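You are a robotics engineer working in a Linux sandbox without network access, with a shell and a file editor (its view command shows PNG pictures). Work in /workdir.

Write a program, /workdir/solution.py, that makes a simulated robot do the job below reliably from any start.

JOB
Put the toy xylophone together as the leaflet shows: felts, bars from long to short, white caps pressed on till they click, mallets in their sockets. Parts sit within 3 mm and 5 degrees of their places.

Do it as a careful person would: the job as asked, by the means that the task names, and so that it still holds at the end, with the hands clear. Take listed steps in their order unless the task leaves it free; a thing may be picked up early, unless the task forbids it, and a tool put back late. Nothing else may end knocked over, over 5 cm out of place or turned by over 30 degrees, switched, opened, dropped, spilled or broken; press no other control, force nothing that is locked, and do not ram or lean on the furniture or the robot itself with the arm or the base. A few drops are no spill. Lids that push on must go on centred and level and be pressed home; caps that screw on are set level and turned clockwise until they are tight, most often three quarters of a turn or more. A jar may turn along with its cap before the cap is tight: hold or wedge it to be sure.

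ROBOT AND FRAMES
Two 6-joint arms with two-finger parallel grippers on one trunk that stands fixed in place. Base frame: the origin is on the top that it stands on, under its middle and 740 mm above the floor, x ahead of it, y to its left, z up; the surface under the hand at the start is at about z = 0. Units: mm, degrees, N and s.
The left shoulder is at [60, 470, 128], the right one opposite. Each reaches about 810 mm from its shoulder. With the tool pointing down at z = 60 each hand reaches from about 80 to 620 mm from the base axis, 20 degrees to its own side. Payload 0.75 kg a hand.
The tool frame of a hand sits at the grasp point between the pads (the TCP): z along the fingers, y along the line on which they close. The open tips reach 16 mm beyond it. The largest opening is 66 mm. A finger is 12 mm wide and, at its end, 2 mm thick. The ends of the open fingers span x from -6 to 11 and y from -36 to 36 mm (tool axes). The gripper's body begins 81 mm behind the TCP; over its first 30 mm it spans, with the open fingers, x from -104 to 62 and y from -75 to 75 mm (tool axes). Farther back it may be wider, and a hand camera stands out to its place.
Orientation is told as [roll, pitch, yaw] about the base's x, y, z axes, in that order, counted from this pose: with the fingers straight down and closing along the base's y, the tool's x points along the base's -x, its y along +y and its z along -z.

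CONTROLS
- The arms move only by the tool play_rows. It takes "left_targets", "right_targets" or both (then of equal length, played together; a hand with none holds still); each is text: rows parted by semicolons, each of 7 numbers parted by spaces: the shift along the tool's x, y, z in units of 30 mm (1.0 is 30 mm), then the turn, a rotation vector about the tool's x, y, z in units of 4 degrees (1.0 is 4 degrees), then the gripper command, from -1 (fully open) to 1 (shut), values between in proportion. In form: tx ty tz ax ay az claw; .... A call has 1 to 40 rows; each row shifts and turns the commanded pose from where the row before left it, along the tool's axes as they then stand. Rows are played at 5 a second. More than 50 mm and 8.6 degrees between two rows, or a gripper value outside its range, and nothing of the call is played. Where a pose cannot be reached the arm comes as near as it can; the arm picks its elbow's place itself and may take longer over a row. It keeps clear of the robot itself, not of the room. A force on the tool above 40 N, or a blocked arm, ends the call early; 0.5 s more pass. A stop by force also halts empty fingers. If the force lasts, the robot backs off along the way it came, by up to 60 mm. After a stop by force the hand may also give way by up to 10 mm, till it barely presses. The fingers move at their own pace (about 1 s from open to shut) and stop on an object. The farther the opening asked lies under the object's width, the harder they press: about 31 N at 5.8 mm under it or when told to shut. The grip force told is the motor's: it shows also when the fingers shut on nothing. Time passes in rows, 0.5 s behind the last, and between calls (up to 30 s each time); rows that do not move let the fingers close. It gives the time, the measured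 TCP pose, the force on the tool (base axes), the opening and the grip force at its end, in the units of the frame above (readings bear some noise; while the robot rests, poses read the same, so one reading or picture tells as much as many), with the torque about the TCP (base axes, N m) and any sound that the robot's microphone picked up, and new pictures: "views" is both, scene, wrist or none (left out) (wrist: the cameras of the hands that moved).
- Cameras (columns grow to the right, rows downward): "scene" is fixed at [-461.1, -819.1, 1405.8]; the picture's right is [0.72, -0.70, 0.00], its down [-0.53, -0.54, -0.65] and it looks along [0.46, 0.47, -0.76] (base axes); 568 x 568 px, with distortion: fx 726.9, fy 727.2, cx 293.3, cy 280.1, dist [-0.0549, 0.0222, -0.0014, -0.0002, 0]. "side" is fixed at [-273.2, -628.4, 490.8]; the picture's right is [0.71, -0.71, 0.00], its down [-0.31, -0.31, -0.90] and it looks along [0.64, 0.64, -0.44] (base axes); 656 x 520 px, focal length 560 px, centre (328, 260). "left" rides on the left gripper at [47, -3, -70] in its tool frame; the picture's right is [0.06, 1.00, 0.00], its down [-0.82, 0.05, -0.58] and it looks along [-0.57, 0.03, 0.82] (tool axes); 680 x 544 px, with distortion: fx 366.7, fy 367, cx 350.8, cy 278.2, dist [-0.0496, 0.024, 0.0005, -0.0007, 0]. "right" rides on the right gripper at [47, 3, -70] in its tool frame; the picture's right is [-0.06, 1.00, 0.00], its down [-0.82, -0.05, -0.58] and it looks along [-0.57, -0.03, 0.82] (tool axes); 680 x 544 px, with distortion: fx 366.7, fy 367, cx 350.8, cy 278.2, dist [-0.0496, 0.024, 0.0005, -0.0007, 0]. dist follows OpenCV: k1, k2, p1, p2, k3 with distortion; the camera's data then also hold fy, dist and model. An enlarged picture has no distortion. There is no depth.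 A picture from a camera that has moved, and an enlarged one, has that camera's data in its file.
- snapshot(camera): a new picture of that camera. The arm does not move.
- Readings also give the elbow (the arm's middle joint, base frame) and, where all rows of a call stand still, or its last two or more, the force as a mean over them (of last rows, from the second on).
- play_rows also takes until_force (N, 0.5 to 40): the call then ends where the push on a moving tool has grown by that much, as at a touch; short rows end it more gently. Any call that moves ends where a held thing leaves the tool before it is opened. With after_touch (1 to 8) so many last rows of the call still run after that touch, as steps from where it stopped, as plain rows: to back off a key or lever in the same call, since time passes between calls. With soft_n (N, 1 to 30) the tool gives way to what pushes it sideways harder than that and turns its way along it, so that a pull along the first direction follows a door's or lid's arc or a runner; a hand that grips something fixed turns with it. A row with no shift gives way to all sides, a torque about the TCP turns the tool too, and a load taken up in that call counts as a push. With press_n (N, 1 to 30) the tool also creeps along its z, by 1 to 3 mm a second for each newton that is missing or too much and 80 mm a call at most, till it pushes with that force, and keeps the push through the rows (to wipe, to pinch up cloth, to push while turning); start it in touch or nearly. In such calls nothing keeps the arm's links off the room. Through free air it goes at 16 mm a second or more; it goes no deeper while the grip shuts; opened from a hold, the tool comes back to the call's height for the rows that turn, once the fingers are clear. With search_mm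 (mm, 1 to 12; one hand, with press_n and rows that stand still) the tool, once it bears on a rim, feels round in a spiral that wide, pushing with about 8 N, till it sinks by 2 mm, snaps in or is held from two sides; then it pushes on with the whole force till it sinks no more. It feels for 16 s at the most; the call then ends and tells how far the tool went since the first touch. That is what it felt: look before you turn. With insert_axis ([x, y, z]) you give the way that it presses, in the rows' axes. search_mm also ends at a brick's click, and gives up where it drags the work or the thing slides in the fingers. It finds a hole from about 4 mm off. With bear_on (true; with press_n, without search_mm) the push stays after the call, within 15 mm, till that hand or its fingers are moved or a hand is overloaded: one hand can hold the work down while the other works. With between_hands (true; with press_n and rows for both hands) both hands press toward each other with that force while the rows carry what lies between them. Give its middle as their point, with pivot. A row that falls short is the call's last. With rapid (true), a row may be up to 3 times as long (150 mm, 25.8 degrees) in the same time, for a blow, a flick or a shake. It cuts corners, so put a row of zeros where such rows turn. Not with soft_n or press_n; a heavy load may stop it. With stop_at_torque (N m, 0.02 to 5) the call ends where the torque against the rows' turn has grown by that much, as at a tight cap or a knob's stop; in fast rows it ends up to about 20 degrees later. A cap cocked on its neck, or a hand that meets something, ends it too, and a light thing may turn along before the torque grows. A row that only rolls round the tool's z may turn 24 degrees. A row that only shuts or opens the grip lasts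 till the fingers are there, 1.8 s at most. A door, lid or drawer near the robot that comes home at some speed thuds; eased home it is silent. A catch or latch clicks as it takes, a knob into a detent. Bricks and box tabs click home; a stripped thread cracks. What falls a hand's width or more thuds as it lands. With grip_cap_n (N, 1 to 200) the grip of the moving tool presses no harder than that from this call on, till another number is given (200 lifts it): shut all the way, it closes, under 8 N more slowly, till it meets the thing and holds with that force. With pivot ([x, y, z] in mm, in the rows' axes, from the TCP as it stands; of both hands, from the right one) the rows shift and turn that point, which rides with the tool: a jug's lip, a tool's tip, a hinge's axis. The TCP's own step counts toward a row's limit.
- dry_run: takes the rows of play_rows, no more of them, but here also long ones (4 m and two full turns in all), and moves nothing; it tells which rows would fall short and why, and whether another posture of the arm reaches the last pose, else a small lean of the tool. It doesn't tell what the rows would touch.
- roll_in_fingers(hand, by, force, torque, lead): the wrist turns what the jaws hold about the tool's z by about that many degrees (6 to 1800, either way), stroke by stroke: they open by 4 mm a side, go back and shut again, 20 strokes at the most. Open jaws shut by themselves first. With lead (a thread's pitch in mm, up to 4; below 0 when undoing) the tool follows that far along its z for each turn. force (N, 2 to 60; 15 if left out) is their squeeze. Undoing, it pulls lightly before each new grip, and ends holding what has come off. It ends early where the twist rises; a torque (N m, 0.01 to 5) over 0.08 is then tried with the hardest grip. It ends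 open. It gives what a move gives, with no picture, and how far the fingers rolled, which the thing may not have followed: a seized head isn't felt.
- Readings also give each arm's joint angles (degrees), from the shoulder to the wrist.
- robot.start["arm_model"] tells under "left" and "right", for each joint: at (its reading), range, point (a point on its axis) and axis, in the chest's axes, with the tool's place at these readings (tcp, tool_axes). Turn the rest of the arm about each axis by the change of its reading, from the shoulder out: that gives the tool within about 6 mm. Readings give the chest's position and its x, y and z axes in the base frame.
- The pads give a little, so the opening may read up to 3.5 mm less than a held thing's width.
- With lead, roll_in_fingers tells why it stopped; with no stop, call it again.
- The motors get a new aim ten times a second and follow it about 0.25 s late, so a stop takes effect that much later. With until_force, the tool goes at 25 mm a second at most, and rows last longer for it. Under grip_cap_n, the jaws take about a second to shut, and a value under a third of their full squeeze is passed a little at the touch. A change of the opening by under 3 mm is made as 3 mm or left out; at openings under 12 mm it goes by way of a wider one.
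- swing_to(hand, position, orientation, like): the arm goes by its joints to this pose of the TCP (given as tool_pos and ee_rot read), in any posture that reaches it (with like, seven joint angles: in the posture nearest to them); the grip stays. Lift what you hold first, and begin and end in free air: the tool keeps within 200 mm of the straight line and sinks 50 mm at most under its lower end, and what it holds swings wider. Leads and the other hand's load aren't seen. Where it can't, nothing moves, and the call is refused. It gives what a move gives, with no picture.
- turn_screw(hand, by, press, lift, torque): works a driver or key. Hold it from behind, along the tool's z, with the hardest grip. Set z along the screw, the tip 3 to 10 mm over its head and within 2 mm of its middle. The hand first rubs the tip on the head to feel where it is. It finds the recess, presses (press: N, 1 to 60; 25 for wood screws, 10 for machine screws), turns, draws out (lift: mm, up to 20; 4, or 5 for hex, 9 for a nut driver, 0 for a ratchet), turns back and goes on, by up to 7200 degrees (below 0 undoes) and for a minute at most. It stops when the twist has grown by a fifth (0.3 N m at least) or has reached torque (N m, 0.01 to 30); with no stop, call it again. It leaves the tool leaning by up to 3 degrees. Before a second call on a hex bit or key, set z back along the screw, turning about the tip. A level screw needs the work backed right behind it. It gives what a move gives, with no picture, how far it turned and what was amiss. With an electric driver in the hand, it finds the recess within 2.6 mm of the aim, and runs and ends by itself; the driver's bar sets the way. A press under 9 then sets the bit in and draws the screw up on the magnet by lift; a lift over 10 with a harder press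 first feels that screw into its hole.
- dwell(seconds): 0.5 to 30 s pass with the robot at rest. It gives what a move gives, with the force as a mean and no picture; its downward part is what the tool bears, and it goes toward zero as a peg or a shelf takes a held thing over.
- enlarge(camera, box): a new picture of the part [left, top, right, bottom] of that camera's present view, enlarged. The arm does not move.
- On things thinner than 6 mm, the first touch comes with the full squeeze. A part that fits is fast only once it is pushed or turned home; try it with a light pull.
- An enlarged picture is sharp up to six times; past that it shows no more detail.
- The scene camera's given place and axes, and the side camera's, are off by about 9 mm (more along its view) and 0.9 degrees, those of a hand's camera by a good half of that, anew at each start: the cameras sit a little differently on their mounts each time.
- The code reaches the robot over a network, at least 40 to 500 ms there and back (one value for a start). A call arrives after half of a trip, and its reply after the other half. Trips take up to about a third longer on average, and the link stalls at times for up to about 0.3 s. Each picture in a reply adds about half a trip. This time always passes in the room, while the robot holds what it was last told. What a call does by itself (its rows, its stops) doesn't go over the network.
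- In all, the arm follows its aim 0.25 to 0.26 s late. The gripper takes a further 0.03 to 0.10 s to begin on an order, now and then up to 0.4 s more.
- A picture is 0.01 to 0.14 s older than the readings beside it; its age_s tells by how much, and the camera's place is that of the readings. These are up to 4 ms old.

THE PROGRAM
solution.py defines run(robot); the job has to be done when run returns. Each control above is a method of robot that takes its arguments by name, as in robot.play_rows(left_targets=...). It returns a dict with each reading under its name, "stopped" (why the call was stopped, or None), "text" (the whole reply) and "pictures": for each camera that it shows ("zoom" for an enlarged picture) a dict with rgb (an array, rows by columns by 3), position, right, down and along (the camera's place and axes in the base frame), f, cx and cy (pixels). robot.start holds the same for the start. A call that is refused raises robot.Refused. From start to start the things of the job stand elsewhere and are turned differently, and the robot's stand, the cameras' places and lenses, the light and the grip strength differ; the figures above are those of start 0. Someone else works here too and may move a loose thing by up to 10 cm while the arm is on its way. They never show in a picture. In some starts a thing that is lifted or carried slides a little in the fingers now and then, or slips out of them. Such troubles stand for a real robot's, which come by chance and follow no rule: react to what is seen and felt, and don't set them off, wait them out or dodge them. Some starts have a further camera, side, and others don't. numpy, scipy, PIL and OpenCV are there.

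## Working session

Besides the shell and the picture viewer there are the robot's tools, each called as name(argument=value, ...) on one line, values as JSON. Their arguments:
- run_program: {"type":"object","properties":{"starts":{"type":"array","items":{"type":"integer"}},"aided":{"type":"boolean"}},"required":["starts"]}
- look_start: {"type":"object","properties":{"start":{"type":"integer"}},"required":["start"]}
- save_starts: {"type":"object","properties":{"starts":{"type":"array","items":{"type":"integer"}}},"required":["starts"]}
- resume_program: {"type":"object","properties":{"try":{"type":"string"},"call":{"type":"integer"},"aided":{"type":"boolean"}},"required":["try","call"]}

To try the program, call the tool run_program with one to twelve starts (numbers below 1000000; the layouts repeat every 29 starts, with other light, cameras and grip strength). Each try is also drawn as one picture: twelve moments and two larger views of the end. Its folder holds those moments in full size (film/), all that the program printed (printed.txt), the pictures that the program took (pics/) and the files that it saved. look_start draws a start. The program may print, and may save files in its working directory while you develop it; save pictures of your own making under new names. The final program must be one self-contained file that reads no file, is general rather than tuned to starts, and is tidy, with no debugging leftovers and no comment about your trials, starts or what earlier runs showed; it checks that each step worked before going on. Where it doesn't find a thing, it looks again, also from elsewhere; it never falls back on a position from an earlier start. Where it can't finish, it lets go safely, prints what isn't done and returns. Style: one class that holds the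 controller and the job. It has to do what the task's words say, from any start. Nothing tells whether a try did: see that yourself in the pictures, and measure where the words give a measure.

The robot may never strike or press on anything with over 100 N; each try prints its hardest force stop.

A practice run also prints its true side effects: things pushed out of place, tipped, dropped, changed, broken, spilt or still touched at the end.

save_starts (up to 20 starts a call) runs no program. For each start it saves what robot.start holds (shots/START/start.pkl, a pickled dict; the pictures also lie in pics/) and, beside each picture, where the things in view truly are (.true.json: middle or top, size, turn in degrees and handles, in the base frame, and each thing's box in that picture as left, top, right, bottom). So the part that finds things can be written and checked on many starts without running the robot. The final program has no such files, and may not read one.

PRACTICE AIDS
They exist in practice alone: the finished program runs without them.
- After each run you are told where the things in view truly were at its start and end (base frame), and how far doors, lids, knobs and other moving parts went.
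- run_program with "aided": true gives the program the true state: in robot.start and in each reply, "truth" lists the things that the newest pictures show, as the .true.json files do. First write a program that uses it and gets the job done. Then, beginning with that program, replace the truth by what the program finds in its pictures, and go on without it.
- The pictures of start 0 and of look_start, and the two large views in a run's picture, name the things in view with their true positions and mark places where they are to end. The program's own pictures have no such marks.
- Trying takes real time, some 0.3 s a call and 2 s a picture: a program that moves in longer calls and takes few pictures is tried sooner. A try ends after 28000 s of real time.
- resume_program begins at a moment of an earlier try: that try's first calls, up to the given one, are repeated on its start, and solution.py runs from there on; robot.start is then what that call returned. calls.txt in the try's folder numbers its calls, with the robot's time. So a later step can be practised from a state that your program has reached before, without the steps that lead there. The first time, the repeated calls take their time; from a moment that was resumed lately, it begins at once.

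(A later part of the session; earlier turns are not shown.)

View /workdir/v/m.png

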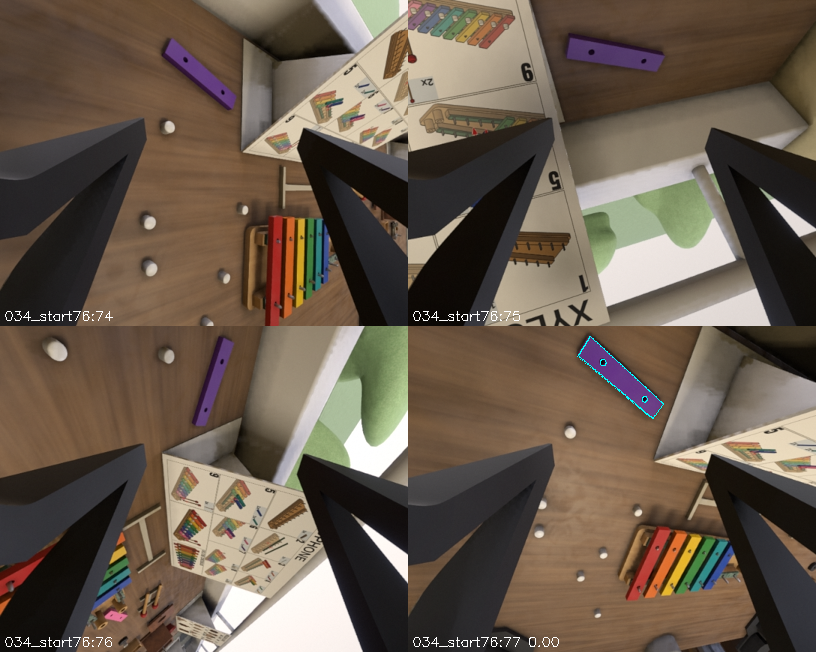

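```bash
cd /workdir && wc -l src/*.py && cat src/a_geometry.py src/b_parts.py
```

```text
  166 src/a_geometry.py
  119 src/b_parts.py
  134 src/c_arm.py
  298 src/d_vision.py
  103 src/dev.py
  366 src/e_job.py
  141 src/f_plan.py
  314 src/g_steps.py
    4 src/h_run.py
 1645 total
"""Puts the toy xylophone together: felts, bars from long to short, caps, mallets.

The hand cameras survey the table and calibrate both arms on the frame. Every part is then
looked at closely, gripped, measured in the hand against the frame, lowered onto its place
and checked there. Lengths are in mm, angles in radians, poses are 4 x 4 matrices.
"""
import heapq
from contextlib import suppress
from functools import lru_cache
from itertools import product, takewhile
from types import SimpleNamespace as Item

import cv2
import numpy as np
from scipy.optimize import least_squares
from scipy.spatial import ConvexHull
from scipy.spatial.transform import Rotation

DEG = np.pi / 180


# ---------------------------------------------------------------- poses

def pose(turn=np.eye(3), place=(0, 0, 0)):
    result = np.eye(4)
    result[:3, :3] = turn
    result[:3, 3] = place
    return result


def rot(x=0.0, y=0.0, z=0.0):
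    return cv2.Rodrigues(np.array([x, y, z], float))[0]


def flat(x=0.0, y=0.0, z=0.0, yaw=0.0):
    return pose(rot(z=yaw), (x, y, z))


def inv(at):
    return pose(at[:3, :3].T, -at[:3, :3].T @ at[:3, 3])


def put(at, points):
    return np.asarray(points, float) @ at[:3, :3].T + at[:3, 3]


def twist(step):
    return pose(rot(*step[:3]), step[3:])


def untwist(at):
    return np.r_[Rotation.from_matrix(at[:3, :3]).as_rotvec(), at[:3, 3]]


def shifted(at, x=0.0, y=0.0, z=0.0):
    return pose(at[:3, :3], at[:3, 3] + (x, y, z))


def heading(at):
    return np.arctan2(at[1, 0], at[0, 0])


def norm(vectors):
    return np.linalg.norm(vectors, axis=-1)


def unit(vectors):
    return vectors / np.maximum(norm(vectors), 1e-12)[..., None]


# ---------------------------------------------------------------- shapes

def solid(points):
    """The faces [normal, offset] of the points' convex hull; inside, all of them give < 0."""
    return np.unique(ConvexHull(points).equations.round(6) + 0.0, axis=0)


def placed(at, faces):
    normals = faces[:, :3] @ at[:3, :3].T
    return np.c_[normals, faces[:, 3] - normals @ at[:3, 3]]


def corners(*ranges):
    return np.array(list(product(*ranges)), float)


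def circle(radius, z, centre=(0, 0), count=32):
    angles = np.arange(count) * 2 * np.pi / count
    return np.c_[centre + radius * np.c_[np.cos(angles), np.sin(angles)], np.full(count, z)]


def rim(points, weight=1.0):
    """A closed line of sharp edges, as a shape."""
    edges = np.c_[points, np.roll(points, -1, 0), np.full(len(points), weight)]
    return Item(edges=edges, rounds=[], solids=[])


def joined(*shapes):
    """A shape has sharp edges [from, to, weight], round bodies and convex solids."""
    return Item(edges=np.concatenate([shape.edges for shape in shapes]),
                rounds=[body for shape in shapes for body in shape.rounds],
                solids=[body for shape in shapes for body in shape.solids])


def moved(at, shape, weight=1.0):
    edges = shape.edges
    return Item(edges=np.c_[put(at, edges[:, :3]), put(at, edges[:, 3:6]), edges[:, 6] * weight],
                rounds=[(put(at, points), own * weight) for points, own in shape.rounds],
                solids=[placed(at, faces) for faces in shape.solids])


def prism(outline, bottom, top, weights=(0.5, 1.0)):
    low, high = (np.c_[outline, np.full(len(outline), z)] for z in (bottom, top))
    shape = joined(rim(low, weights[0]), rim(high, weights[1]))
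    shape.solids = [solid(np.r_[low, high])]
    return shape


def block(length, width, height, weights=(0.5, 1.0)):
    outline = np.array([(-1, -1), (1, -1), (1, 1), (-1, 1)]) * (length / 2, width / 2)
    return prism(outline, -height / 2, height / 2, weights)


def lathe(profile, centre=(0, 0)):
    """A convex body turned about z from its profile of (z, radius)."""
    fine = np.concatenate([circle(radius, z, centre) for z, radius in profile])
    core = [circle(radius, z, centre, 8) for z, radius in (profile[0], profile[-1])]
    return Item(edges=np.zeros((0, 7)), rounds=[(fine, 1.0)], solids=[solid(np.concatenate(core))])


def pierced(length, width, height, holes, radius):
    rims = [rim(circle(radius, height / 2, (x, 0)), 2.0) for x in holes]
    return joined(block(length, width, height), *rims)


def stacked(solids):
    return np.concatenate(solids), np.cumsum([0] + [len(faces) for faces in solids[:-1]])


def gaps(points, solids):
    """How far at least each point is from each solid."""
    faces, firsts = stacked(solids)
    return np.maximum.reduceat(points @ faces[:, :3].T + faces[:, 3], firsts, axis=1)


def hidden(eye, points, solids):
    """Which of the points a solid hides from the eye."""
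    if not solids or not len(points):
        return np.zeros(len(points), bool)
    if len(points) > 8000:
        return np.concatenate([hidden(eye, some, solids) for some in np.array_split(points, len(points) // 4000)])
    faces, firsts = stacked(solids)
    slope = (points - eye) @ faces[:, :3].T
    cut = -(0.15 + faces[:, 3] + faces[:, :3] @ eye) / np.where(abs(slope) < 1e-9, 1e-9, slope)
    enter = np.maximum.reduceat(np.where(slope < 0, cut, 0), firsts, axis=1)
    leave = np.minimum.reduceat(np.where(slope >= 0, cut, 1), firsts, axis=1)
    return (np.maximum(enter, 0) < np.minimum(leave, 1)).any(1)


def doubt(at, about, turns, shifts):
    """Covariance, in the axes of a pose, from turns (degrees) and shifts about another pose."""
    link = inv(at) @ about
    turn, lever = link[:3, :3], np.cross(link[:3, 3], link[:3, :3].T).T
    spread = np.block([[turn, np.zeros((3, 3))], [lever, turn]]) * np.r_[np.ones(3) * turns * DEG,
                                                                        np.ones(3) * shifts]
    return spread @ spread.T


# ---------------------------------------------------------------- the kit

# The frame's x runs from the wide end to the sockets; the caps go on the taller row of pins.
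PINS = np.array([[(38 * i - 147, side * (48 - 2.15 * i)) for i in range(8)] for side in (-1, 1)])
PIN_TOPS = (55.0, 49.0)
SOCKETS = ((159, -24), (159, 24))
PLATE_TOP, RAIL_TOP, SOCKET_TOP = 12.3, 29.8, 44.5
BARS = dict(red=170.0, orange=160.4, yellow=151.4, green=147.1,
            teal=138.9, blue=131.1, purple=123.8, pink=120.2)

# The tool's axes when it points down, and the middle of the finger tips in them.
DOWN = np.diag([-1.0, 1, -1])
TIP = np.array([3.3, 0, 16.5])

# Colours as logarithms against the table top: brightness, red over green, green over blue.
COLOURS = dict(table=(0, 0, 0), wood=(0.3, 0.02, 0.19), white=(0.72, -0.19, -0.19), dark=(-1, -0.22, -0.25),
               felt=(-0.24, -0.55, 0.04), red=(-0.18, 0.82, -0.14), orange=(0.05, 0.43, 0.58),
               yellow=(0.2, -0.03, 1.05), green=(0.06, -0.65, 0.24), teal=(0.06, -1.0, -0.26),
               blue=(0.1, -0.4, -0.75), purple=(0.08, 0.18, -0.85), pink=(0.43, 0.34, -0.52))


def rail(row):
    """The middle of a row of pins, on the table, with x along the row."""
    run = PINS[row, -1] - PINS[row, 0]
    return flat(*PINS[row].mean(0), yaw=np.arctan2(run[1], run[0]))


def frame_shape():
    bends = [circle(10, 0, (x, side * y))[:, :2] for x, y in ((-164, 55.2), (164, 36.4)) for side in (-1, 1)]
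    outline = np.concatenate(bends)
    pieces = [prism(outline[ConvexHull(outline).vertices], 0, PLATE_TOP)]
    for row, top in enumerate(PIN_TOPS):
        beam = block(299.4, 18, RAIL_TOP - PLATE_TOP, (0, 0.6))
        pieces.append(moved(shifted(rail(row), z=(RAIL_TOP + PLATE_TOP) / 2), beam))
        pin = joined(lathe([(RAIL_TOP, 2.5), (top - 3, 2.5), (top, 1.3)]), rim(circle(1.3, top), 3.0))
        pieces += [moved(flat(*place), pin) for place in PINS[row]]
    for place in SOCKETS:
        pieces += [lathe([(PLATE_TOP, 11), (SOCKET_TOP, 11)], place),
                   rim(circle(11, SOCKET_TOP, place), 0.5), rim(circle(5.6, SOCKET_TOP, place), 2.0)]
    return joined(*pieces)


def thing(name, kind, shape, height, patches, **more):
    """Patches [colour, from, to, half width] tell how it looks from above, lying along x."""
    return Item(name=name, kind=kind, shape=shape, height=height, patches=patches,
                at=None, level=9.0, lost=True, stuck=False, done=False, failed=[], missed=[], **more)


def frame():
    return thing("frame", "frame", frame_shape(), 0.0, [("wood", -174, 174, 56)])


def leaflet():
    """It stands on its lower edge, along x, and leans back toward y."""
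    sheet = moved(pose(rot(x=60 * DEG), (0, -4, 2)) @ flat(y=148.5), block(420, 297, 0.5))
    return thing("leaflet", "leaflet", sheet, 0.0, [("white", -210, 210, 6)])


def grasp(along, depth, lean):
    """The tool in a part's axes, closing along y, with the finger tips at [along, 0, depth]."""
    return pose(rot(y=lean * DEG) @ DOWN, (along, 0, depth)) @ pose(place=-TIP)


def dislike(part, hand, grip):
    """What speaks against a grip: it is off the middle, aslant on a cap, or like one that has failed."""
    alike = sum(hand == way.hand and norm(grip[:3, 2] - way.grip[:3, 2]) < 0.2 for way in part.failed)
    aside = put(grip, TIP)[0] / (90 if part.kind == "felt" else 30)
    return aside ** 2 + 3 * (part.kind == "cap") * grip[0, 2] ** 2 + 1.5 * alike


def spine(low, high, radius):
    """Balls [x, y, z, radius] that cover a long part."""
    return np.array([(x, 0, 0, radius) for x in np.linspace(low, high, int((high - low) / 12) + 2)])


# A part has a seat in the frame's axes, meets its pins or socket an entry's height above that,
# looks the same after any of its turns, and can be put down in any of its rests.

def felt(row):
    shape = pierced(292, 16, 5, (np.arange(8) - 3.5) * norm(PINS[0, 1] - PINS[0, 0]), 3.65)
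    return thing(f"felt {row + 1}", "felt", shape, 12.5, [("felt", -146, 146, 8)], width=16,
                 seat=shifted(rail(row), z=RAIL_TOP + 2.5), entry=PIN_TOPS[row] - RAIL_TOP, lead=(0, 0, 0),
                 turns=[flat(), flat(yaw=np.pi)], rests=[flat(z=2.5)], balls=spine(-140, 140, 8),
                 grasps=[grasp(along, -1.2 + abs(lean) / 13, lean) for along in range(-60, 61, 30)
                         for lean in (-35, -25, -12, 0, 12, 25, 35)])


def bar(index):
    colour, length = list(BARS.items())[index]
    return thing(f"{colour} bar", "bar", pierced(length, 24, 10, PINS[:, index, 1], 3.5), 5.0,
                 [(colour, -length / 2, length / 2, 12)], width=24,
                 seat=flat(PINS[0, index, 0], 0, RAIL_TOP + 10, np.pi / 2), entry=PIN_TOPS[0] - RAIL_TOP - 5,
                 lead=(0, 0, 0), turns=[flat(), flat(yaw=np.pi)], rests=[flat(z=5)],
                 balls=spine(8 - length / 2, length / 2 - 8, 12),
                 grasps=[grasp(along, -1.2 + abs(lean) / 16, lean) for along in (-6, -36, 24)
                         for lean in range(-50, 51, 10)] + [grasp(along, 0, 0) for along in (-54, -20, 10, 44)])


def cap(index):
    shape = lathe([(-7, 6.87), (5.5, 6.87), (6.55, 6.4), (7, 5.4)])
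    return thing(f"cap {index + 1}", "cap", shape, 7.0, [("white", -7, 7, 7)], width=14,
                 seat=flat(*PINS[0, index], 53), entry=PIN_TOPS[0] - 46, lead=(0, 0, -7),
                 turns=[flat(yaw=yaw * DEG) for yaw in range(0, 360, 15)],
                 rests=[flat(z=7), pose(rot(y=90 * DEG), (0, 0, 7))], balls=np.array([(0, 0, 0, 10.0)]),
                 grasps=[grasp(0, -0.5, lean) for lean in (*range(-60, 61, 15), -135, 135)])


def mallet(index):
    """It lies along x, with the head toward +x and its origin 57 mm from the shaft's end."""
    shaft = lathe([(-57, 4.3), (-56, 5), (40, 5), (73, 5)])
    head = lathe([(73, 8.5), (77, 11), (91, 11), (95, 8.5)])
    return thing(f"mallet {index + 1}", "mallet", moved(pose(rot(y=90 * DEG)), joined(shaft, head)), 15.0,
                 [("wood", -57, 73, 5), ("red", 73, 95, 11)], width=10,
                 seat=pose(rot(y=-90 * DEG), (*SOCKETS[index], 70)), entry=SOCKET_TOP - 13,
                 lead=(-57, 0, 0), turns=[pose(rot(x=roll * DEG)) for roll in range(0, 360, 15)],
                 rests=[pose(rot(y=-2.6 * DEG), (0, 0, 7.6))], balls=np.r_[spine(-53, 70, 6), [(84, 0, 0, 14)]],
                 grasps=[flat(yaw=np.pi) @ grasp(0, -3.5, -lean) for lean in (12, 20, 28)])
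```

```bash
cd /workdir && cat src/c_arm.py src/f_plan.py
```

```text
# ---------------------------------------------------------------- arms

HANDS = ("left", "right")
SIDE = dict(left=1, right=-1)
UPPER_ARM, FOREARM, WRIST = np.array([59.55, 0, 300]), 300.0, 199.8
FLANGE = np.array([[0, 0, 1.0], [0, 1, 0], [-1, 0, 0]])
LOWEST = np.array([-174, -103, 3, -174, -104, -174]) * DEG
HIGHEST = np.array([174, 69, 177, 174, 125, 174]) * DEG
# Sections of a finger: z, from x, to x, from y, to y (y counted from the pad).
FINGER = ((16.5, -2, 8.5, 0, 2), (-25, -18, 17, 3, 17), (-45, -28, 26.5, 5, 25), (-60, -26, 26, 3, 28))


def shoulder(hand):
    return np.array([60.0, 470 * SIDE[hand], 128])


def mirror(hand):
    """Signs between the robot's joint readings and right-handed angles."""
    return np.array([-SIDE[hand], 1, 1, -SIDE[hand], 1, -SIDE[hand]])


def links(hand, q):
    """The tool's pose, the elbow and the wrist at these joint angles."""
    upper = rot(z=q[0]) @ rot(y=q[1])
    lower = upper @ rot(y=q[2] - np.pi / 2)
    elbow = shoulder(hand) + upper @ UPPER_ARM
    wrist = elbow + FOREARM * lower[:, 0]
    last = lower @ rot(x=q[3]) @ rot(y=q[4]) @ rot(x=q[5])
    return pose(last @ FLANGE, wrist + WRIST * last[:, 0]), elbow, wrist


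def forward(hand, q):
    return links(hand, q)[0]


def backward(hand, tool):
    """Joint angles for a pose of the tool, with the elbow up; None if it is too far."""
    x, y, z = tool[:3, 3] - WRIST * tool[:3, 2] - shoulder(hand)
    out, span, upper = np.hypot(x, y), np.sqrt(x * x + y * y + z * z), norm(UPPER_ARM)
    bend = (upper ** 2 + span ** 2 - FOREARM ** 2) / (2 * upper * span)
    if abs(bend) > 1:
        return None
    rise = np.arctan2(z, out) + np.arccos(bend)
    slope = np.arctan2(z - upper * np.sin(rise), out - upper * np.cos(rise))
    waist, lift = np.arctan2(y, x), np.arctan2(UPPER_ARM[2], UPPER_ARM[0]) - rise
    rest = (rot(z=waist) @ rot(y=-slope)).T @ tool[:3, :3] @ FLANGE.T
    return np.array([waist, lift, np.pi / 2 - slope - lift, np.arctan2(rest[1, 0], -rest[2, 0]),
                     np.arccos(np.clip(rest[0, 0], -1, 1)), np.arctan2(rest[0, 1], rest[0, 2])])


def leeway(q):
    """How many degrees a posture keeps from the nearest joint limit."""
    return -1.0 if q is None else min((q - LOWEST).min(), (HIGHEST - q).min()) / DEG


def unfolded(q):
    """Whether a posture is well within the joints' ranges, with the hand out before the shoulder."""
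    return leeway(q) > 8 and q[1] > -45 * DEG and q[4] > 0.2


def finger_corners(opening, side, grow=0.0):
    return np.concatenate([corners((x0 - grow, x1 + grow), side * (opening / 2 + np.array([y0 - grow, y1 + grow])),
                                   (z + grow,)) for z, x0, x1, y0, y1 in FINGER])


@lru_cache
def hand_balls(opening):
    """Balls [x, y, z, radius] that cover the hand, in the tool's axes."""
    sections, balls = np.array(FINGER)[::-1], []
    for z in (16.5, 11, 4, -4, -14, -25, -36, -47, -60):
        x0, x1, y0, y1 = (np.interp(z, sections[:, 0], column) for column in sections[:, 1:].T)
        balls += [(x, side * (opening / 2 + y), z, min(2, (16.5 - z) / 12))
                  for x in (x0, (x0 + x1) / 2, x1) for y in (y0, y1) for side in (-1, 1)]
    balls += [(x, y, -84, 15) for x in (-16, 13) for y in np.linspace(-64, 64, 7)]
    balls += [(0, 0, -125, 50), (0, 0, -160, 50), (52, 0, -80, 19), (-85, 15, -113, 36), (-85, -15, -113, 36)]
    return np.array(balls)


def arm_balls(hand, q, carried):
    """Balls that cover the arm, and those that it carries, in the base frame."""
    tool, elbow, wrist = links(hand, q)
    corner = shoulder(hand) + rot(z=q[0]) @ rot(y=q[1]) @ (0, 0, UPPER_ARM[2])
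    arm = np.r_[np.linspace(wrist, elbow, 7), np.linspace(corner, (corner + shoulder(hand)) / 2, 3)]
    return np.r_[put(tool, carried[:, :3]), arm], np.r_[carried[:, 3], np.full(len(arm), 48.0)]


def clearance(hand, q, carried, solids):
    points, radii = arm_balls(hand, q, carried)
    return (gaps(points, solids) - radii[:, None]).min(0)


def shortest_way(nodes, roomy):
    """The shortest chain of postures from the first to the second along which all are roomy."""
    queue, reached = [(0.0, 0.0, [0, 0])], set()
    while queue:
        _, length, way = heapq.heappop(queue)
        first, last = nodes[way[-2]], nodes[way[-1]]
        steps = int(norm((last - first) * (600, 600, 450, 250, 250, 150)) / 14) + 2
        if way[-1] in reached or not all(map(roomy, np.linspace(first, last, steps))):
            continue
        if way[-1] == 1:
            return [nodes[index] for index in way[2:]]
        reached.add(way[-1])
        for index in set(range(len(nodes))) - reached:
            further = length + norm(nodes[index] - last) + 0.1
            heapq.heappush(queue, (further + norm(nodes[1] - nodes[index]), further, way + [index]))
    return None


def trailing(hand, q, change):
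    """How far the command must lead each joint to bring it to q by this change."""
    reach = norm(forward(hand, q)[:2, 3] - shoulder(hand)[:2])
    rising = np.array([0.15, -0.1 - max(0, reach - 480) / 250, 0.05, 0.15, 0.2, 0.2])
    falling = np.array([-0.15, -0.004 * reach, -0.75, -0.15, -0.3, -0.2])
    return (falling + (rising - falling) * np.clip(0.5 + change / (0.2 * DEG), 0, 1)) * DEG


def column(place, *sections):
    return solid(np.concatenate([circle(radius, height, place, 12) for radius, height in sections]))


def own_body():
    """Those parts of the robot that stand still."""
    pole = solid(np.r_[circle(34, 60, (0, 0), 8), circle(34, 700, (-220, 0), 8)])
    feet = [column(shoulder(hand)[:2], (62, 0), (62, 165)) for hand in HANDS]
    return [column((0, 0), (56, 0), (56, 100)), pole] + feet


def bounds():
    """The table top, and the room round the shoulders that the robot keeps its hands out of."""
    skirts = [column(shoulder(hand)[:2], (106, 0), (110, 35), (116, 72), (62, 140)) for hand in HANDS]
    return [np.array([[0, 0, 1.0, 0]])] + skirts

    # ------------------------------------------------------------ planning

    def carried(self, hand):
        """Balls over the hand and what it holds, in the tool's axes."""
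        balls = hand_balls(round(self.opening(hand)))
        if self.held and self.held.hand == hand:
            own = self.held.part.balls
            balls = np.r_[balls, np.c_[put(self.held.at, own[:, :3]), own[:, 3]]]
        return balls

    def route(self, hand, start, goal):
        """Postures that lead from start to goal with room to spare."""
        balls, solids = self.carried(hand), self.room + self.solids()
        ends = np.minimum(*(clearance(hand, q, balls, solids) for q in (start, goal)))
        chance, detours = np.random.default_rng(0), []
        for q, back, up in product((start, (start + goal) / 2, goal), (0, 70, 160), (40, 100, 180)):
            inward = shifted(forward(hand, q), -back * np.cos(q[0]), -back * np.sin(q[0]), up)
            detours.append(backward(hand, inward))
        for wanted, nearer, count, spread in ((24, 3, 80, 0.22), (10, 6, 0, 0), (10, 6, 300, 0.45)):
            margins = np.minimum(wanted, ends - nearer)

            def roomy(q):
                return (clearance(hand, q, balls, solids) > margins).all()

            detours += [start + (goal - start) * chance.random(6) + chance.normal((0, -0.35, 0, 0, 0, 0), spread)
                        for _ in range(count)]
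            detours += [q + chance.normal(0, spread / 2, 6) for q in (start, goal) * (count // 4)]
            way = shortest_way([start, goal] + [q for q in detours if unfolded(q) and roomy(q)], roomy)
            if way:
                return way
        raise RuntimeError("there is no free way")

    def strain(self, hand, tools, opening, solids):
        """How awkward it is for the hand to work at these poses; infinite if it cannot."""
        tool = tools[0]
        if tool[2, 2] > -np.cos(72 * DEG):
            return np.inf
        postures = [backward(hand, one) for one in tools]
        play = min(map(leeway, postures))
        if play < 4 or min(q[1] for q in postures) < -45 * DEG:
            return np.inf
        span = max(norm(links(hand, q)[2] - shoulder(hand)) for q in postures)
        wrist = min(q[4] for q in postures) / DEG
        if span > 598 or wrist < 10 or np.ptp(postures, axis=0).max() > 1:
            return np.inf
        spare = np.inf
        for q in postures:
            room = clearance(hand, q, hand_balls(opening), solids)
            if room.min() < 0:
                return np.inf
            spare = min(spare, room[1:].min())
        excess = np.array([np.arccos(min(1, -tool[2, 2])) / (28 * DEG), -2 * tool[2, 0], (span - 520) / 40,
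                           (span - 582) / 6, (32 - wrist) / 8, (14 - play) / 3.5])
        return (excess.clip(0) ** 2).sum() + 18 / (1 + spare)

    def viewpoints(self, hand, at, length, distance, count):
        """Poses that look at a thing of about this half length, from postures as unlike as can be."""
        chance, solids, choices = self.chance, self.room + self.solids(), []
        for _ in range(600):
            turn = rot(*chance.normal(0, 0.35, 2), 0) @ rot(z=chance.uniform(-np.pi, np.pi)) @ DOWN
            target = put(at, (chance.uniform(-length, length), 0, 30))
            tool = pose(turn, target - turn @ (-20, 0, distance + chance.uniform(-30, 30)))
            if tool[0, 3] > 40 and tool[2, 3] > 150:
                if self.strain(hand, [tool, shifted(tool, 25, z=-25)], 66, solids) < 6:
                    choices.append((backward(hand, tool) * (2, 2, 2, 2, 2, 1), tool))
        chosen = choices[:1]
        while 0 < len(chosen) < min(count, len(choices)):
            chosen.append(max(choices, key=lambda one: min(norm(one[0] - q) for q, _ in chosen)))
        return [tool for _, tool in sorted(chosen, key=lambda one: one[0][5])]

    def access(self, hand, part, at, grip, solids, picking):
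        """The least strain, and the tool's pose, with which this grip reaches the part at this pose."""
        best = (np.inf, None)
        for turn in part.turns:
            tool = at @ turn @ grip
            if abs(tool[2, 1]) < (0.55 if picking and part.kind in ("bar", "felt") else 0.14):
                far = tool @ flat(z=-LOOK_BACK) if picking else shifted(tool, z=part.entry + HOVER + 20)
                tools = [shifted(tool, z=1.5), shifted(tool, z=HOVER), far]
                cost = self.strain(hand, tools, part.width + (GAPE if picking else 8), solids)
                best = min(best, (cost + 300 * tool[2, 1] ** 2, tool), key=lambda one: one[0])
        return best

    def plan(self, part):
        """The next carry of a part: hand, pose to grip it, and where to put it (None for its seat)."""
        for wall in self.walls:     # a wall stands some way behind whatever lies on the table
            wall[0, 3] += max(0, 26 - gaps(put(part.at, part.balls[:, :3]), [wall]).min())
        solids = self.room + self.solids(part)
        picks, places = ([Item(hand=hand, grip=grip, tool=tool, cost=cost + dislike(part, hand, grip))
                          for hand, grip in product(HANDS, part.grasps)
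                          for cost, tool in [self.access(hand, part, at, grip, solids, picking)]]
                         for picking, at in ((True, part.at), (False, self.seat(part))))
        cost, pick = min(((a.cost + b.cost, a) for a, b in zip(picks, places)), key=lambda one: one[0])
        best = Item(cost=cost, hand=pick.hand, grip=pick.grip, tool=pick.tool, stop=None)
        picks, places = (sorted((way for way in ways if way.cost < np.inf), key=lambda way: way.cost)[:5]
                         for ways in (picks, places))
        if picks and places and cost > picks[0].cost + places[0].cost + 9:
            best = self.relay(part, picks, places, solids, best)
        if best.cost == np.inf:
            part.lost = True
            raise RuntimeError("neither hand can bring it to its place")
        return best

    def relay(self, part, picks, places, solids, best):
        """Looks for a stop at which a change of grip or hand is easier than the best plan so far."""
        def cost_at(stop, way, picking):
            return way.cost + self.access(way.hand, part, stop, way.grip, solids, picking)[0]

        enough = picks[0].cost + places[0].cost + (17.5 if part.kind == "mallet" else 10)
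        for stop in self.stops(part, solids, 60 if best.cost < np.inf else 400):
            first, pick = min(((cost_at(stop, way, False) + 7, way) for way in picks), key=lambda one: one[0])
            if first + places[0].cost < best.cost:
                cost = first + min(cost_at(stop, way, True) for way in places)
                if cost < best.cost:
                    best = Item(cost=cost, hand=pick.hand, grip=pick.grip, tool=pick.tool, stop=stop)
            if best.cost < enough:
                break
        return best

    def crowded(self, part, at):
        """Whether bars that go on before a part would overhang the fingers' way to it at this pose."""
        before = [other for other in takewhile(lambda one: one is not part, self.parts) if other.kind == "bar"]
        solids = [placed(self.seat(other), faces) for other in before for faces in other.shape.solids]
        return bool(solids) and gaps(np.array([(*at[:2, 3], 40)]), solids).min() < part.width / 2 + 20

    def stops(self, part, solids, count):
        """Free places on the table where the part can wait for another grip, the handiest first."""
        chance, rest = np.random.default_rng(len(part.failed)), part.rests[-1 if part.at[2, 2] < 0 else 0]
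        xs, ys, yaws = chance.uniform((50, -330, -np.pi), (480, 330, np.pi), (30000, 3)).T
        points = np.c_[xs, ys][:, None] + np.c_[np.cos(yaws), np.sin(yaws)][:, None] * part.balls[:, :1]
        cells = np.int32((points - AREA[0]) / CELL).clip(0)
        room = (self.open_table[cells[..., 1], cells[..., 0]] - part.balls[:, 3]).min(1)
        order = np.argsort(np.hypot(xs - 170, 1.5 * ys) + 8 * (24 - room).clip(0) + chance.exponential(250, len(xs)))
        for index in order[room[order] > 8]:
            at = flat(xs[index], ys[index], yaw=yaws[index]) @ rest
            spare = gaps(put(at, part.balls[:, :3]), solids[1:]).min(1) - part.balls[:, 3]
            if spare.min() > 10 and not self.crowded(part, at):
                count -= 1
                yield at
            if not count:
                return
```

```bash
cd /workdir && cat src/g_steps.py src/h_run.py
```

```text
    # ------------------------------------------------------------ measuring at close range

    def see_loose(self, hand, part):
        """Looks at a loose part again; tells how far it lies from where it was thought to be."""
        before, lying = part.at, part.at[2, 3] < part.height + 3
        turns, shifts = ((0.4, 0.4, 3), (6, 6, 1.0)) if lying else ((2, 2, 3), (6, 6, 3))
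        found = self.spot(self.look(hand), part, doubt(before, flat(*before[:3, 3]), turns, shifts))
        if not found:
            part.lost = True
            part.missed.append(before)
            raise RuntimeError("it is not where it was")
        part.at = found.at
        return norm(put(before, part.balls[:, :3]) - put(part.at, part.balls[:, :3])).max()

    def see_frame(self, view, held=()):
        """The frame's pose as this view has it, which takes up the arm's remaining error."""
        at, others = self.frame.at, self.solids(self.frame) + list(held)
        spread = doubt(at, view.eye, 0.25, 2) + doubt(at, at, (0, 0, 0.4), (1.5, 1.5, 0))
        found = fit(view, self.built(0.5).shape, at, spread, others)
        if found.share < LOCKED:
            wider = fit(view, self.built(0.5).shape, at, 4 * spread, others, WIDE)
            found = wider if wider.share > found.share + 0.03 else found
        if found.share < LOCKED - 0.12 or found.count < 40:
            return None
        spread = found.spread + doubt(found.at, found.at, 0.15, 0.7)
        found = fit(view, self.built(0).shape, found.at, spread, others, WIDE[3:])
        self.frame.at = flat(*found.at[:2, 3], 0, heading(found.at))
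        return found.at

    def see_held(self, view):
        """Measures how the part sits in the fingers; gives its solids."""
        held, tool = self.held, self.tool(view.hand)
        at, tips, others = tool @ held.at, tool @ pose(place=TIP), self.solids()
        found = fit(view, held.part.shape, at, doubt(at, tips, (0.7, 1.5, 0.7), (1.5, 1.2, 1.0)), others)
        for swung in (0, -10, 10, -22, 22) if found.share < LOCKED + 0.1 else (0,):
            guess = tips @ pose(rot(y=swung * DEG)) @ inv(tips) @ at
            slid = fit(view, held.part.shape, guess, doubt(guess, tips, (1.5, 6, 1.5), (6, 1.2, 4)), others, WIDE)
            found = slid if slid.share > found.share + 0.03 else found
        if found.share < LOCKED - 0.1:
            raise RuntimeError("it cannot be made out in the fingers")
        held.at = inv(tool) @ found.at
        return [placed(found.at, faces) for faces in held.part.shape.solids]

    def holding(self, hand, part):
        return abs(self.opening(hand) - part.width + 1.2) < 3

    def seated(self, part, at):
        """Whether a part that is seen at this pose is on its pins or in its socket."""
        seat, axis = self.seat(part), 2 if part.kind == "cap" else 0
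        lean = norm(np.cross(at[:3, axis], seat[:3, axis])) / DEG
        return norm(put(at, part.lead) - put(seat, part.lead)) < 3.5 and lean < (9 if part.kind == "cap" else 5)

    def check(self, hand, part):
        """Looks whether the part that was just let go sits in its place."""
        view = self.look(hand)
        seen = self.see_frame(view)
        self.frame.lost = seen is None
        if seen is not None:
            guess = seen @ inv(self.frame.at) @ part.at
            found = fit(view, part.shape, guess, doubt(guess, guess, 1.5, 2), self.solids(part))
            part.at = self.frame.at @ inv(seen) @ found.at
            if found.share > LOCKED - 0.05 and self.seated(part, part.at):
                return
        part.lost = True
        raise RuntimeError("it is not seen in its place")

    # ------------------------------------------------------------ handling

    def fetch(self, part):
        """Grips a part and lifts it; gives the plan for carrying it."""
        for _ in range(6):
            way = self.way = self.plan(part)
            hand, grip = way.hand, inv(part.at) @ way.tool
            self.engage(hand)
            self.travel(hand, way.tool @ flat(z=-LOOK_BACK))
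            if self.see_loose(hand, part) > 14:
                continue
            self.grip(hand, part.width + GAPE)
            self.move(hand, shifted(part.at @ grip, z=HOVER))
            if self.see_loose(hand, part) < 7:
                break
            self.rise(hand, 60)
        else:
            raise RuntimeError("it does not stay in one place")
        if self.glide(hand, part.at @ grip, TIP) > 3:
            raise RuntimeError("the fingers do not get down to it")
        self.grip(hand, 0)
        if not self.holding(hand, part):
            raise RuntimeError("the fingers did not close on it")
        off = (inv(self.tool(hand)) @ part.at - inv(grip))[:3, 3]
        self.held, part.lost = Item(hand=hand, part=part, at=shifted(inv(grip), off[0], 0, off[2])), True
        self.rise(hand, 70)
        return way

    def release(self, at):
        """Lets go of the held part, which rests at this pose, and draws the hand back."""
        hand, part = self.held.hand, self.held.part
        self.held, part.at, part.lost = None, at, False
        self.grip(hand, part.width + 9)
        if part.kind == "mallet" and at[2, 0] > 0.7:
            start = self.tool(hand)
            for back in (25, 60):
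                self.move(hand, start @ flat(z=-back))
        else:
            self.rise(hand, 20)
            self.rise(hand, 55)
        self.grip(hand, 66)

    def put_down(self, stops):
        """Lays the held part on the table, at the first of these stops that the hand can reach."""
        hand, part = self.held.hand, self.held.part
        solids = self.room + self.solids()
        tools = (self.access(hand, part, stop, inv(self.held.at), solids, False)[1] for stop in stops)
        tool = next((tool for tool in tools if tool is not None), None)
        if tool is None:
            raise RuntimeError("there is no room to put it down")
        at = tool @ self.held.at
        self.engage(hand)
        self.travel(hand, shifted(tool, z=HOVER + 10))
        with suppress(RuntimeError):
            self.see_held(self.look(hand))
        self.glide(hand, shifted(at @ inv(self.held.at), z=-4), self.held.at[:3, 3], 9, 2.5)
        self.release(at)

    def set_in(self):
        """Lowers the held part onto its pins or into its socket and lets go of it."""
        hand, part = self.held.hand, self.held.part
        seat, misses, above = None, 0, part.entry + HOVER
        for _ in range(12):
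            if seat is None:
                solids = self.room + self.solids()
                _, tool = self.access(hand, part, self.seat(part), inv(self.held.at), solids, False)
                if tool is None:
                    raise RuntimeError("it cannot be brought to its place in this grip")
                seat = inv(self.frame.at) @ tool @ self.held.at
                self.engage(hand)
                self.travel(hand, shifted(tool, z=above))
            view = self.look(hand)
            seen = self.see_frame(view, self.see_held(view))
            if seen is None:
                self.rise(hand, 60)
                self.search(self.frame)
                seat = None
                continue
            goal = seen @ seat @ inv(self.held.at)
            off = norm(untwist(inv(self.tool(hand)) @ shifted(goal, z=above)) * np.repeat((200, 1), 3))
            if off > 40:
                seat = None
            elif off > 16:
                self.move(hand, shifted(goal, z=above))
            else:
                aside = (0, 0, 1.3, -1.3, 2.6, -2.6)[misses] * unit(goal[:2, 0] + goal[:2, 2] * np.sign(goal[2, 0]))
                if self.lower_in(hand, part, shifted(goal, *aside)):
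                    return self.release(self.frame.at @ seat)
                misses += 1
                self.move(hand, shifted(self.tool(hand), z=12))
                self.move(hand, shifted(goal, z=above))
                if misses > 5:
                    break
        raise RuntimeError("it does not go on")

    def lower_in(self, hand, part, goal):
        """Tells whether the part went on; a cap is also pressed till it clicks."""
        lead, self.clicked = put(self.held.at, part.lead), False
        height = self.glide(hand, goal, lead, part.entry)
        if part.kind == "cap" and height < part.entry - 3.5 and not self.clicked:
            self.glide(hand, shifted(goal, z=-4.5), lead, 12, 22)
        return height < (part.entry - 3.5 if part.kind == "cap" else 7.5) or self.clicked

    def push_home(self, part):
        """Presses a cap that sits on its pin with the tips of the shut fingers, till it clicks.

        The push has to be central. The tips creep away from the shoulder under load, so their long
        side is laid that way, and where the cap stays silent they try again a little to the side.
        """
        solids, top, ways = self.room + self.solids(part), put(self.seat(part), (0, 0, 7)), []
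        tips = Item(turns=[flat(yaw=yaw * DEG) for yaw in (0, 160, -160)], width=part.width, entry=part.entry)
        for hand, lean in product(HANDS, (0, 15, -15, 30, -30)):
            x, y, _ = top - shoulder(hand)
            aim = flat(*top, np.arctan2(y, x))
            ways.append((*self.access(hand, tips, aim, grasp(0, abs(lean) / 12, lean), solids, False), hand, aim))
        _, tool, hand, aim = min(ways, key=lambda way: way[0])
        if tool is None:
            raise RuntimeError("neither hand can press it")
        grip = inv(self.frame.at) @ tool
        self.engage(hand)
        self.travel(hand, shifted(tool, z=HOVER + 10))
        seen = self.see_frame(self.look(hand))
        if seen is None:
            self.frame.lost = True
            raise RuntimeError("the frame is not where it was")
        self.grip(hand, 0)
        for aside in ((-1.5, 0), (-3.5, 0), (-2, 1.5), (-2, -1.5), (1, 0)):
            if not self.clicked:
                self.glide(hand, shifted(seen @ grip, *aim[:2, :2] @ aside, -4), TIP, 14, 30)
                self.rise(hand, 22)
        self.rise(hand, 40)
        self.grip(hand, 66)
        if not self.clicked:
            part.stuck = True
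            raise RuntimeError("it does not click")

    def topple(self, part):
        """Pushes over a bar that stands on its edge, with the shut fingers."""
        solids, ways = self.room + self.solids(part), []
        for hand, yaw, side, lean in product(HANDS, (0, np.pi), (-1, 1), (0, 25)):
            at = flat(*part.at[:3, 3], heading(part.at) + yaw)
            tools = [at @ flat(y=side * y) @ grasp(0, 5, lean) for y in (-16, -8, 0, 8)]
            fallen = at @ flat(y=side * 17, z=-7)
            room = gaps(put(fallen, part.balls[:, :3]), solids[1:]).min()
            cost = self.strain(hand, tools + [shifted(tools[0], z=70)], 0, solids) + max(0, 16 - room)
            ways.append(Item(cost=cost, hand=hand, tools=tools, fallen=fallen))
        way = min(ways, key=lambda one: one.cost)
        if way.cost == np.inf:
            part.lost = True
            raise RuntimeError("it stands on its edge, out of reach")
        self.engage(way.hand)
        self.travel(way.hand, shifted(way.tools[0], z=70))
        self.grip(way.hand, 0)
        part.at, part.lost = way.fallen, True
        self.glide(way.hand, way.tools[0], TIP)
        for tool in way.tools[1:]:
            self.move(way.hand, tool)
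        self.rise(way.hand, 70)
        self.grip(way.hand, 66)

    # ------------------------------------------------------------ the steps

    def advance(self, part):
        """Brings a part one carry nearer to its place; tells whether it is home."""
        if part.kind == "bar" and tipped(part, part.at):
            self.topple(part)
            return False
        if not self.seated(part, part.at) or part.stuck:
            part.stuck = self.clicked = False
            way = self.fetch(part)
            if way.stop is not None:
                self.put_down([way.stop])
                return False
            self.set_in()
            self.check(way.hand, part)
        if part.kind == "cap" and not self.clicked:
            self.push_home(part)
        part.done, self.clicked = True, False
        return True

    def make_room(self, part):
        """Moves a part away from the frame if it lies too close; tells whether it now lies well."""
        if not self.crowded(part, part.at):
            return True
        self.fetch(part)
        self.put_down(self.stops(part, self.room + self.solids(), 600))
        return False

    def recover(self):
        """After a mishap: lays down what is still held, and brings the hand up, open."""
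        hand, held = self.held.hand if self.held else self.working, self.held
        tips = put(self.tool(hand), TIP)
        if held and self.holding(hand, held.part):
            self.rise(hand, np.clip(140 - tips[2], 0, 60))
            held.part.at = self.tool(hand) @ held.at
            return self.put_down(self.stops(held.part, self.room + self.solids(), 600))
        if held:
            self.held, held.part.at = None, flat(*tips[:2], held.part.height)
        self.grip(hand, np.clip(self.opening(hand) + 10, 30, 66))
        self.rise(hand, np.clip(150 - tips[2], 0, 70))
        self.grip(hand, 66)

    def persist(self, step, part):
        """Repeats a step on a part, recovering from mishaps, till it is done; tells whether it is."""
        troubles = 0
        for _ in range(24):
            try:
                self.way = None
                if troubles:
                    self.recover()
                for sought in (self.frame, part):
                    if sought.lost:
                        self.search(sought)
                if step(part):
                    return True
                troubles = 0
            except RuntimeError as trouble:
                print(f"{part.name}: {trouble}")
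                part.failed += [self.way] * bool(self.way)
                troubles += 1
                if troubles > 7:
                    break
        return False

    def withdraw(self):
        """Ends with both hands empty and clear of the work."""
        for _ in range(3):
            try:
                if not self.parts[-1].done:
                    self.recover()
                return self.park()
            except RuntimeError as trouble:
                print(f"on withdrawing: {trouble}")

    def work(self):
        try:
            self.survey()
            steps = [(self.make_room, part) for part in self.parts if not part.lost and self.crowded(part, part.at)]
            steps += [(self.advance, part) for part in self.parts]
            for step, part in steps:
                if not self.persist(step, part) and step == self.advance:
                    break
        except (RuntimeError, ValueError) as trouble:
            print(f"Cannot go on: {trouble}")
        self.withdraw()
        left = [part.name for part in self.parts if not part.done]
        print("Not done: " + ", ".join(left) if left else "The xylophone is put together.")


def run(robot):
    Assembler(robot).work()
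```

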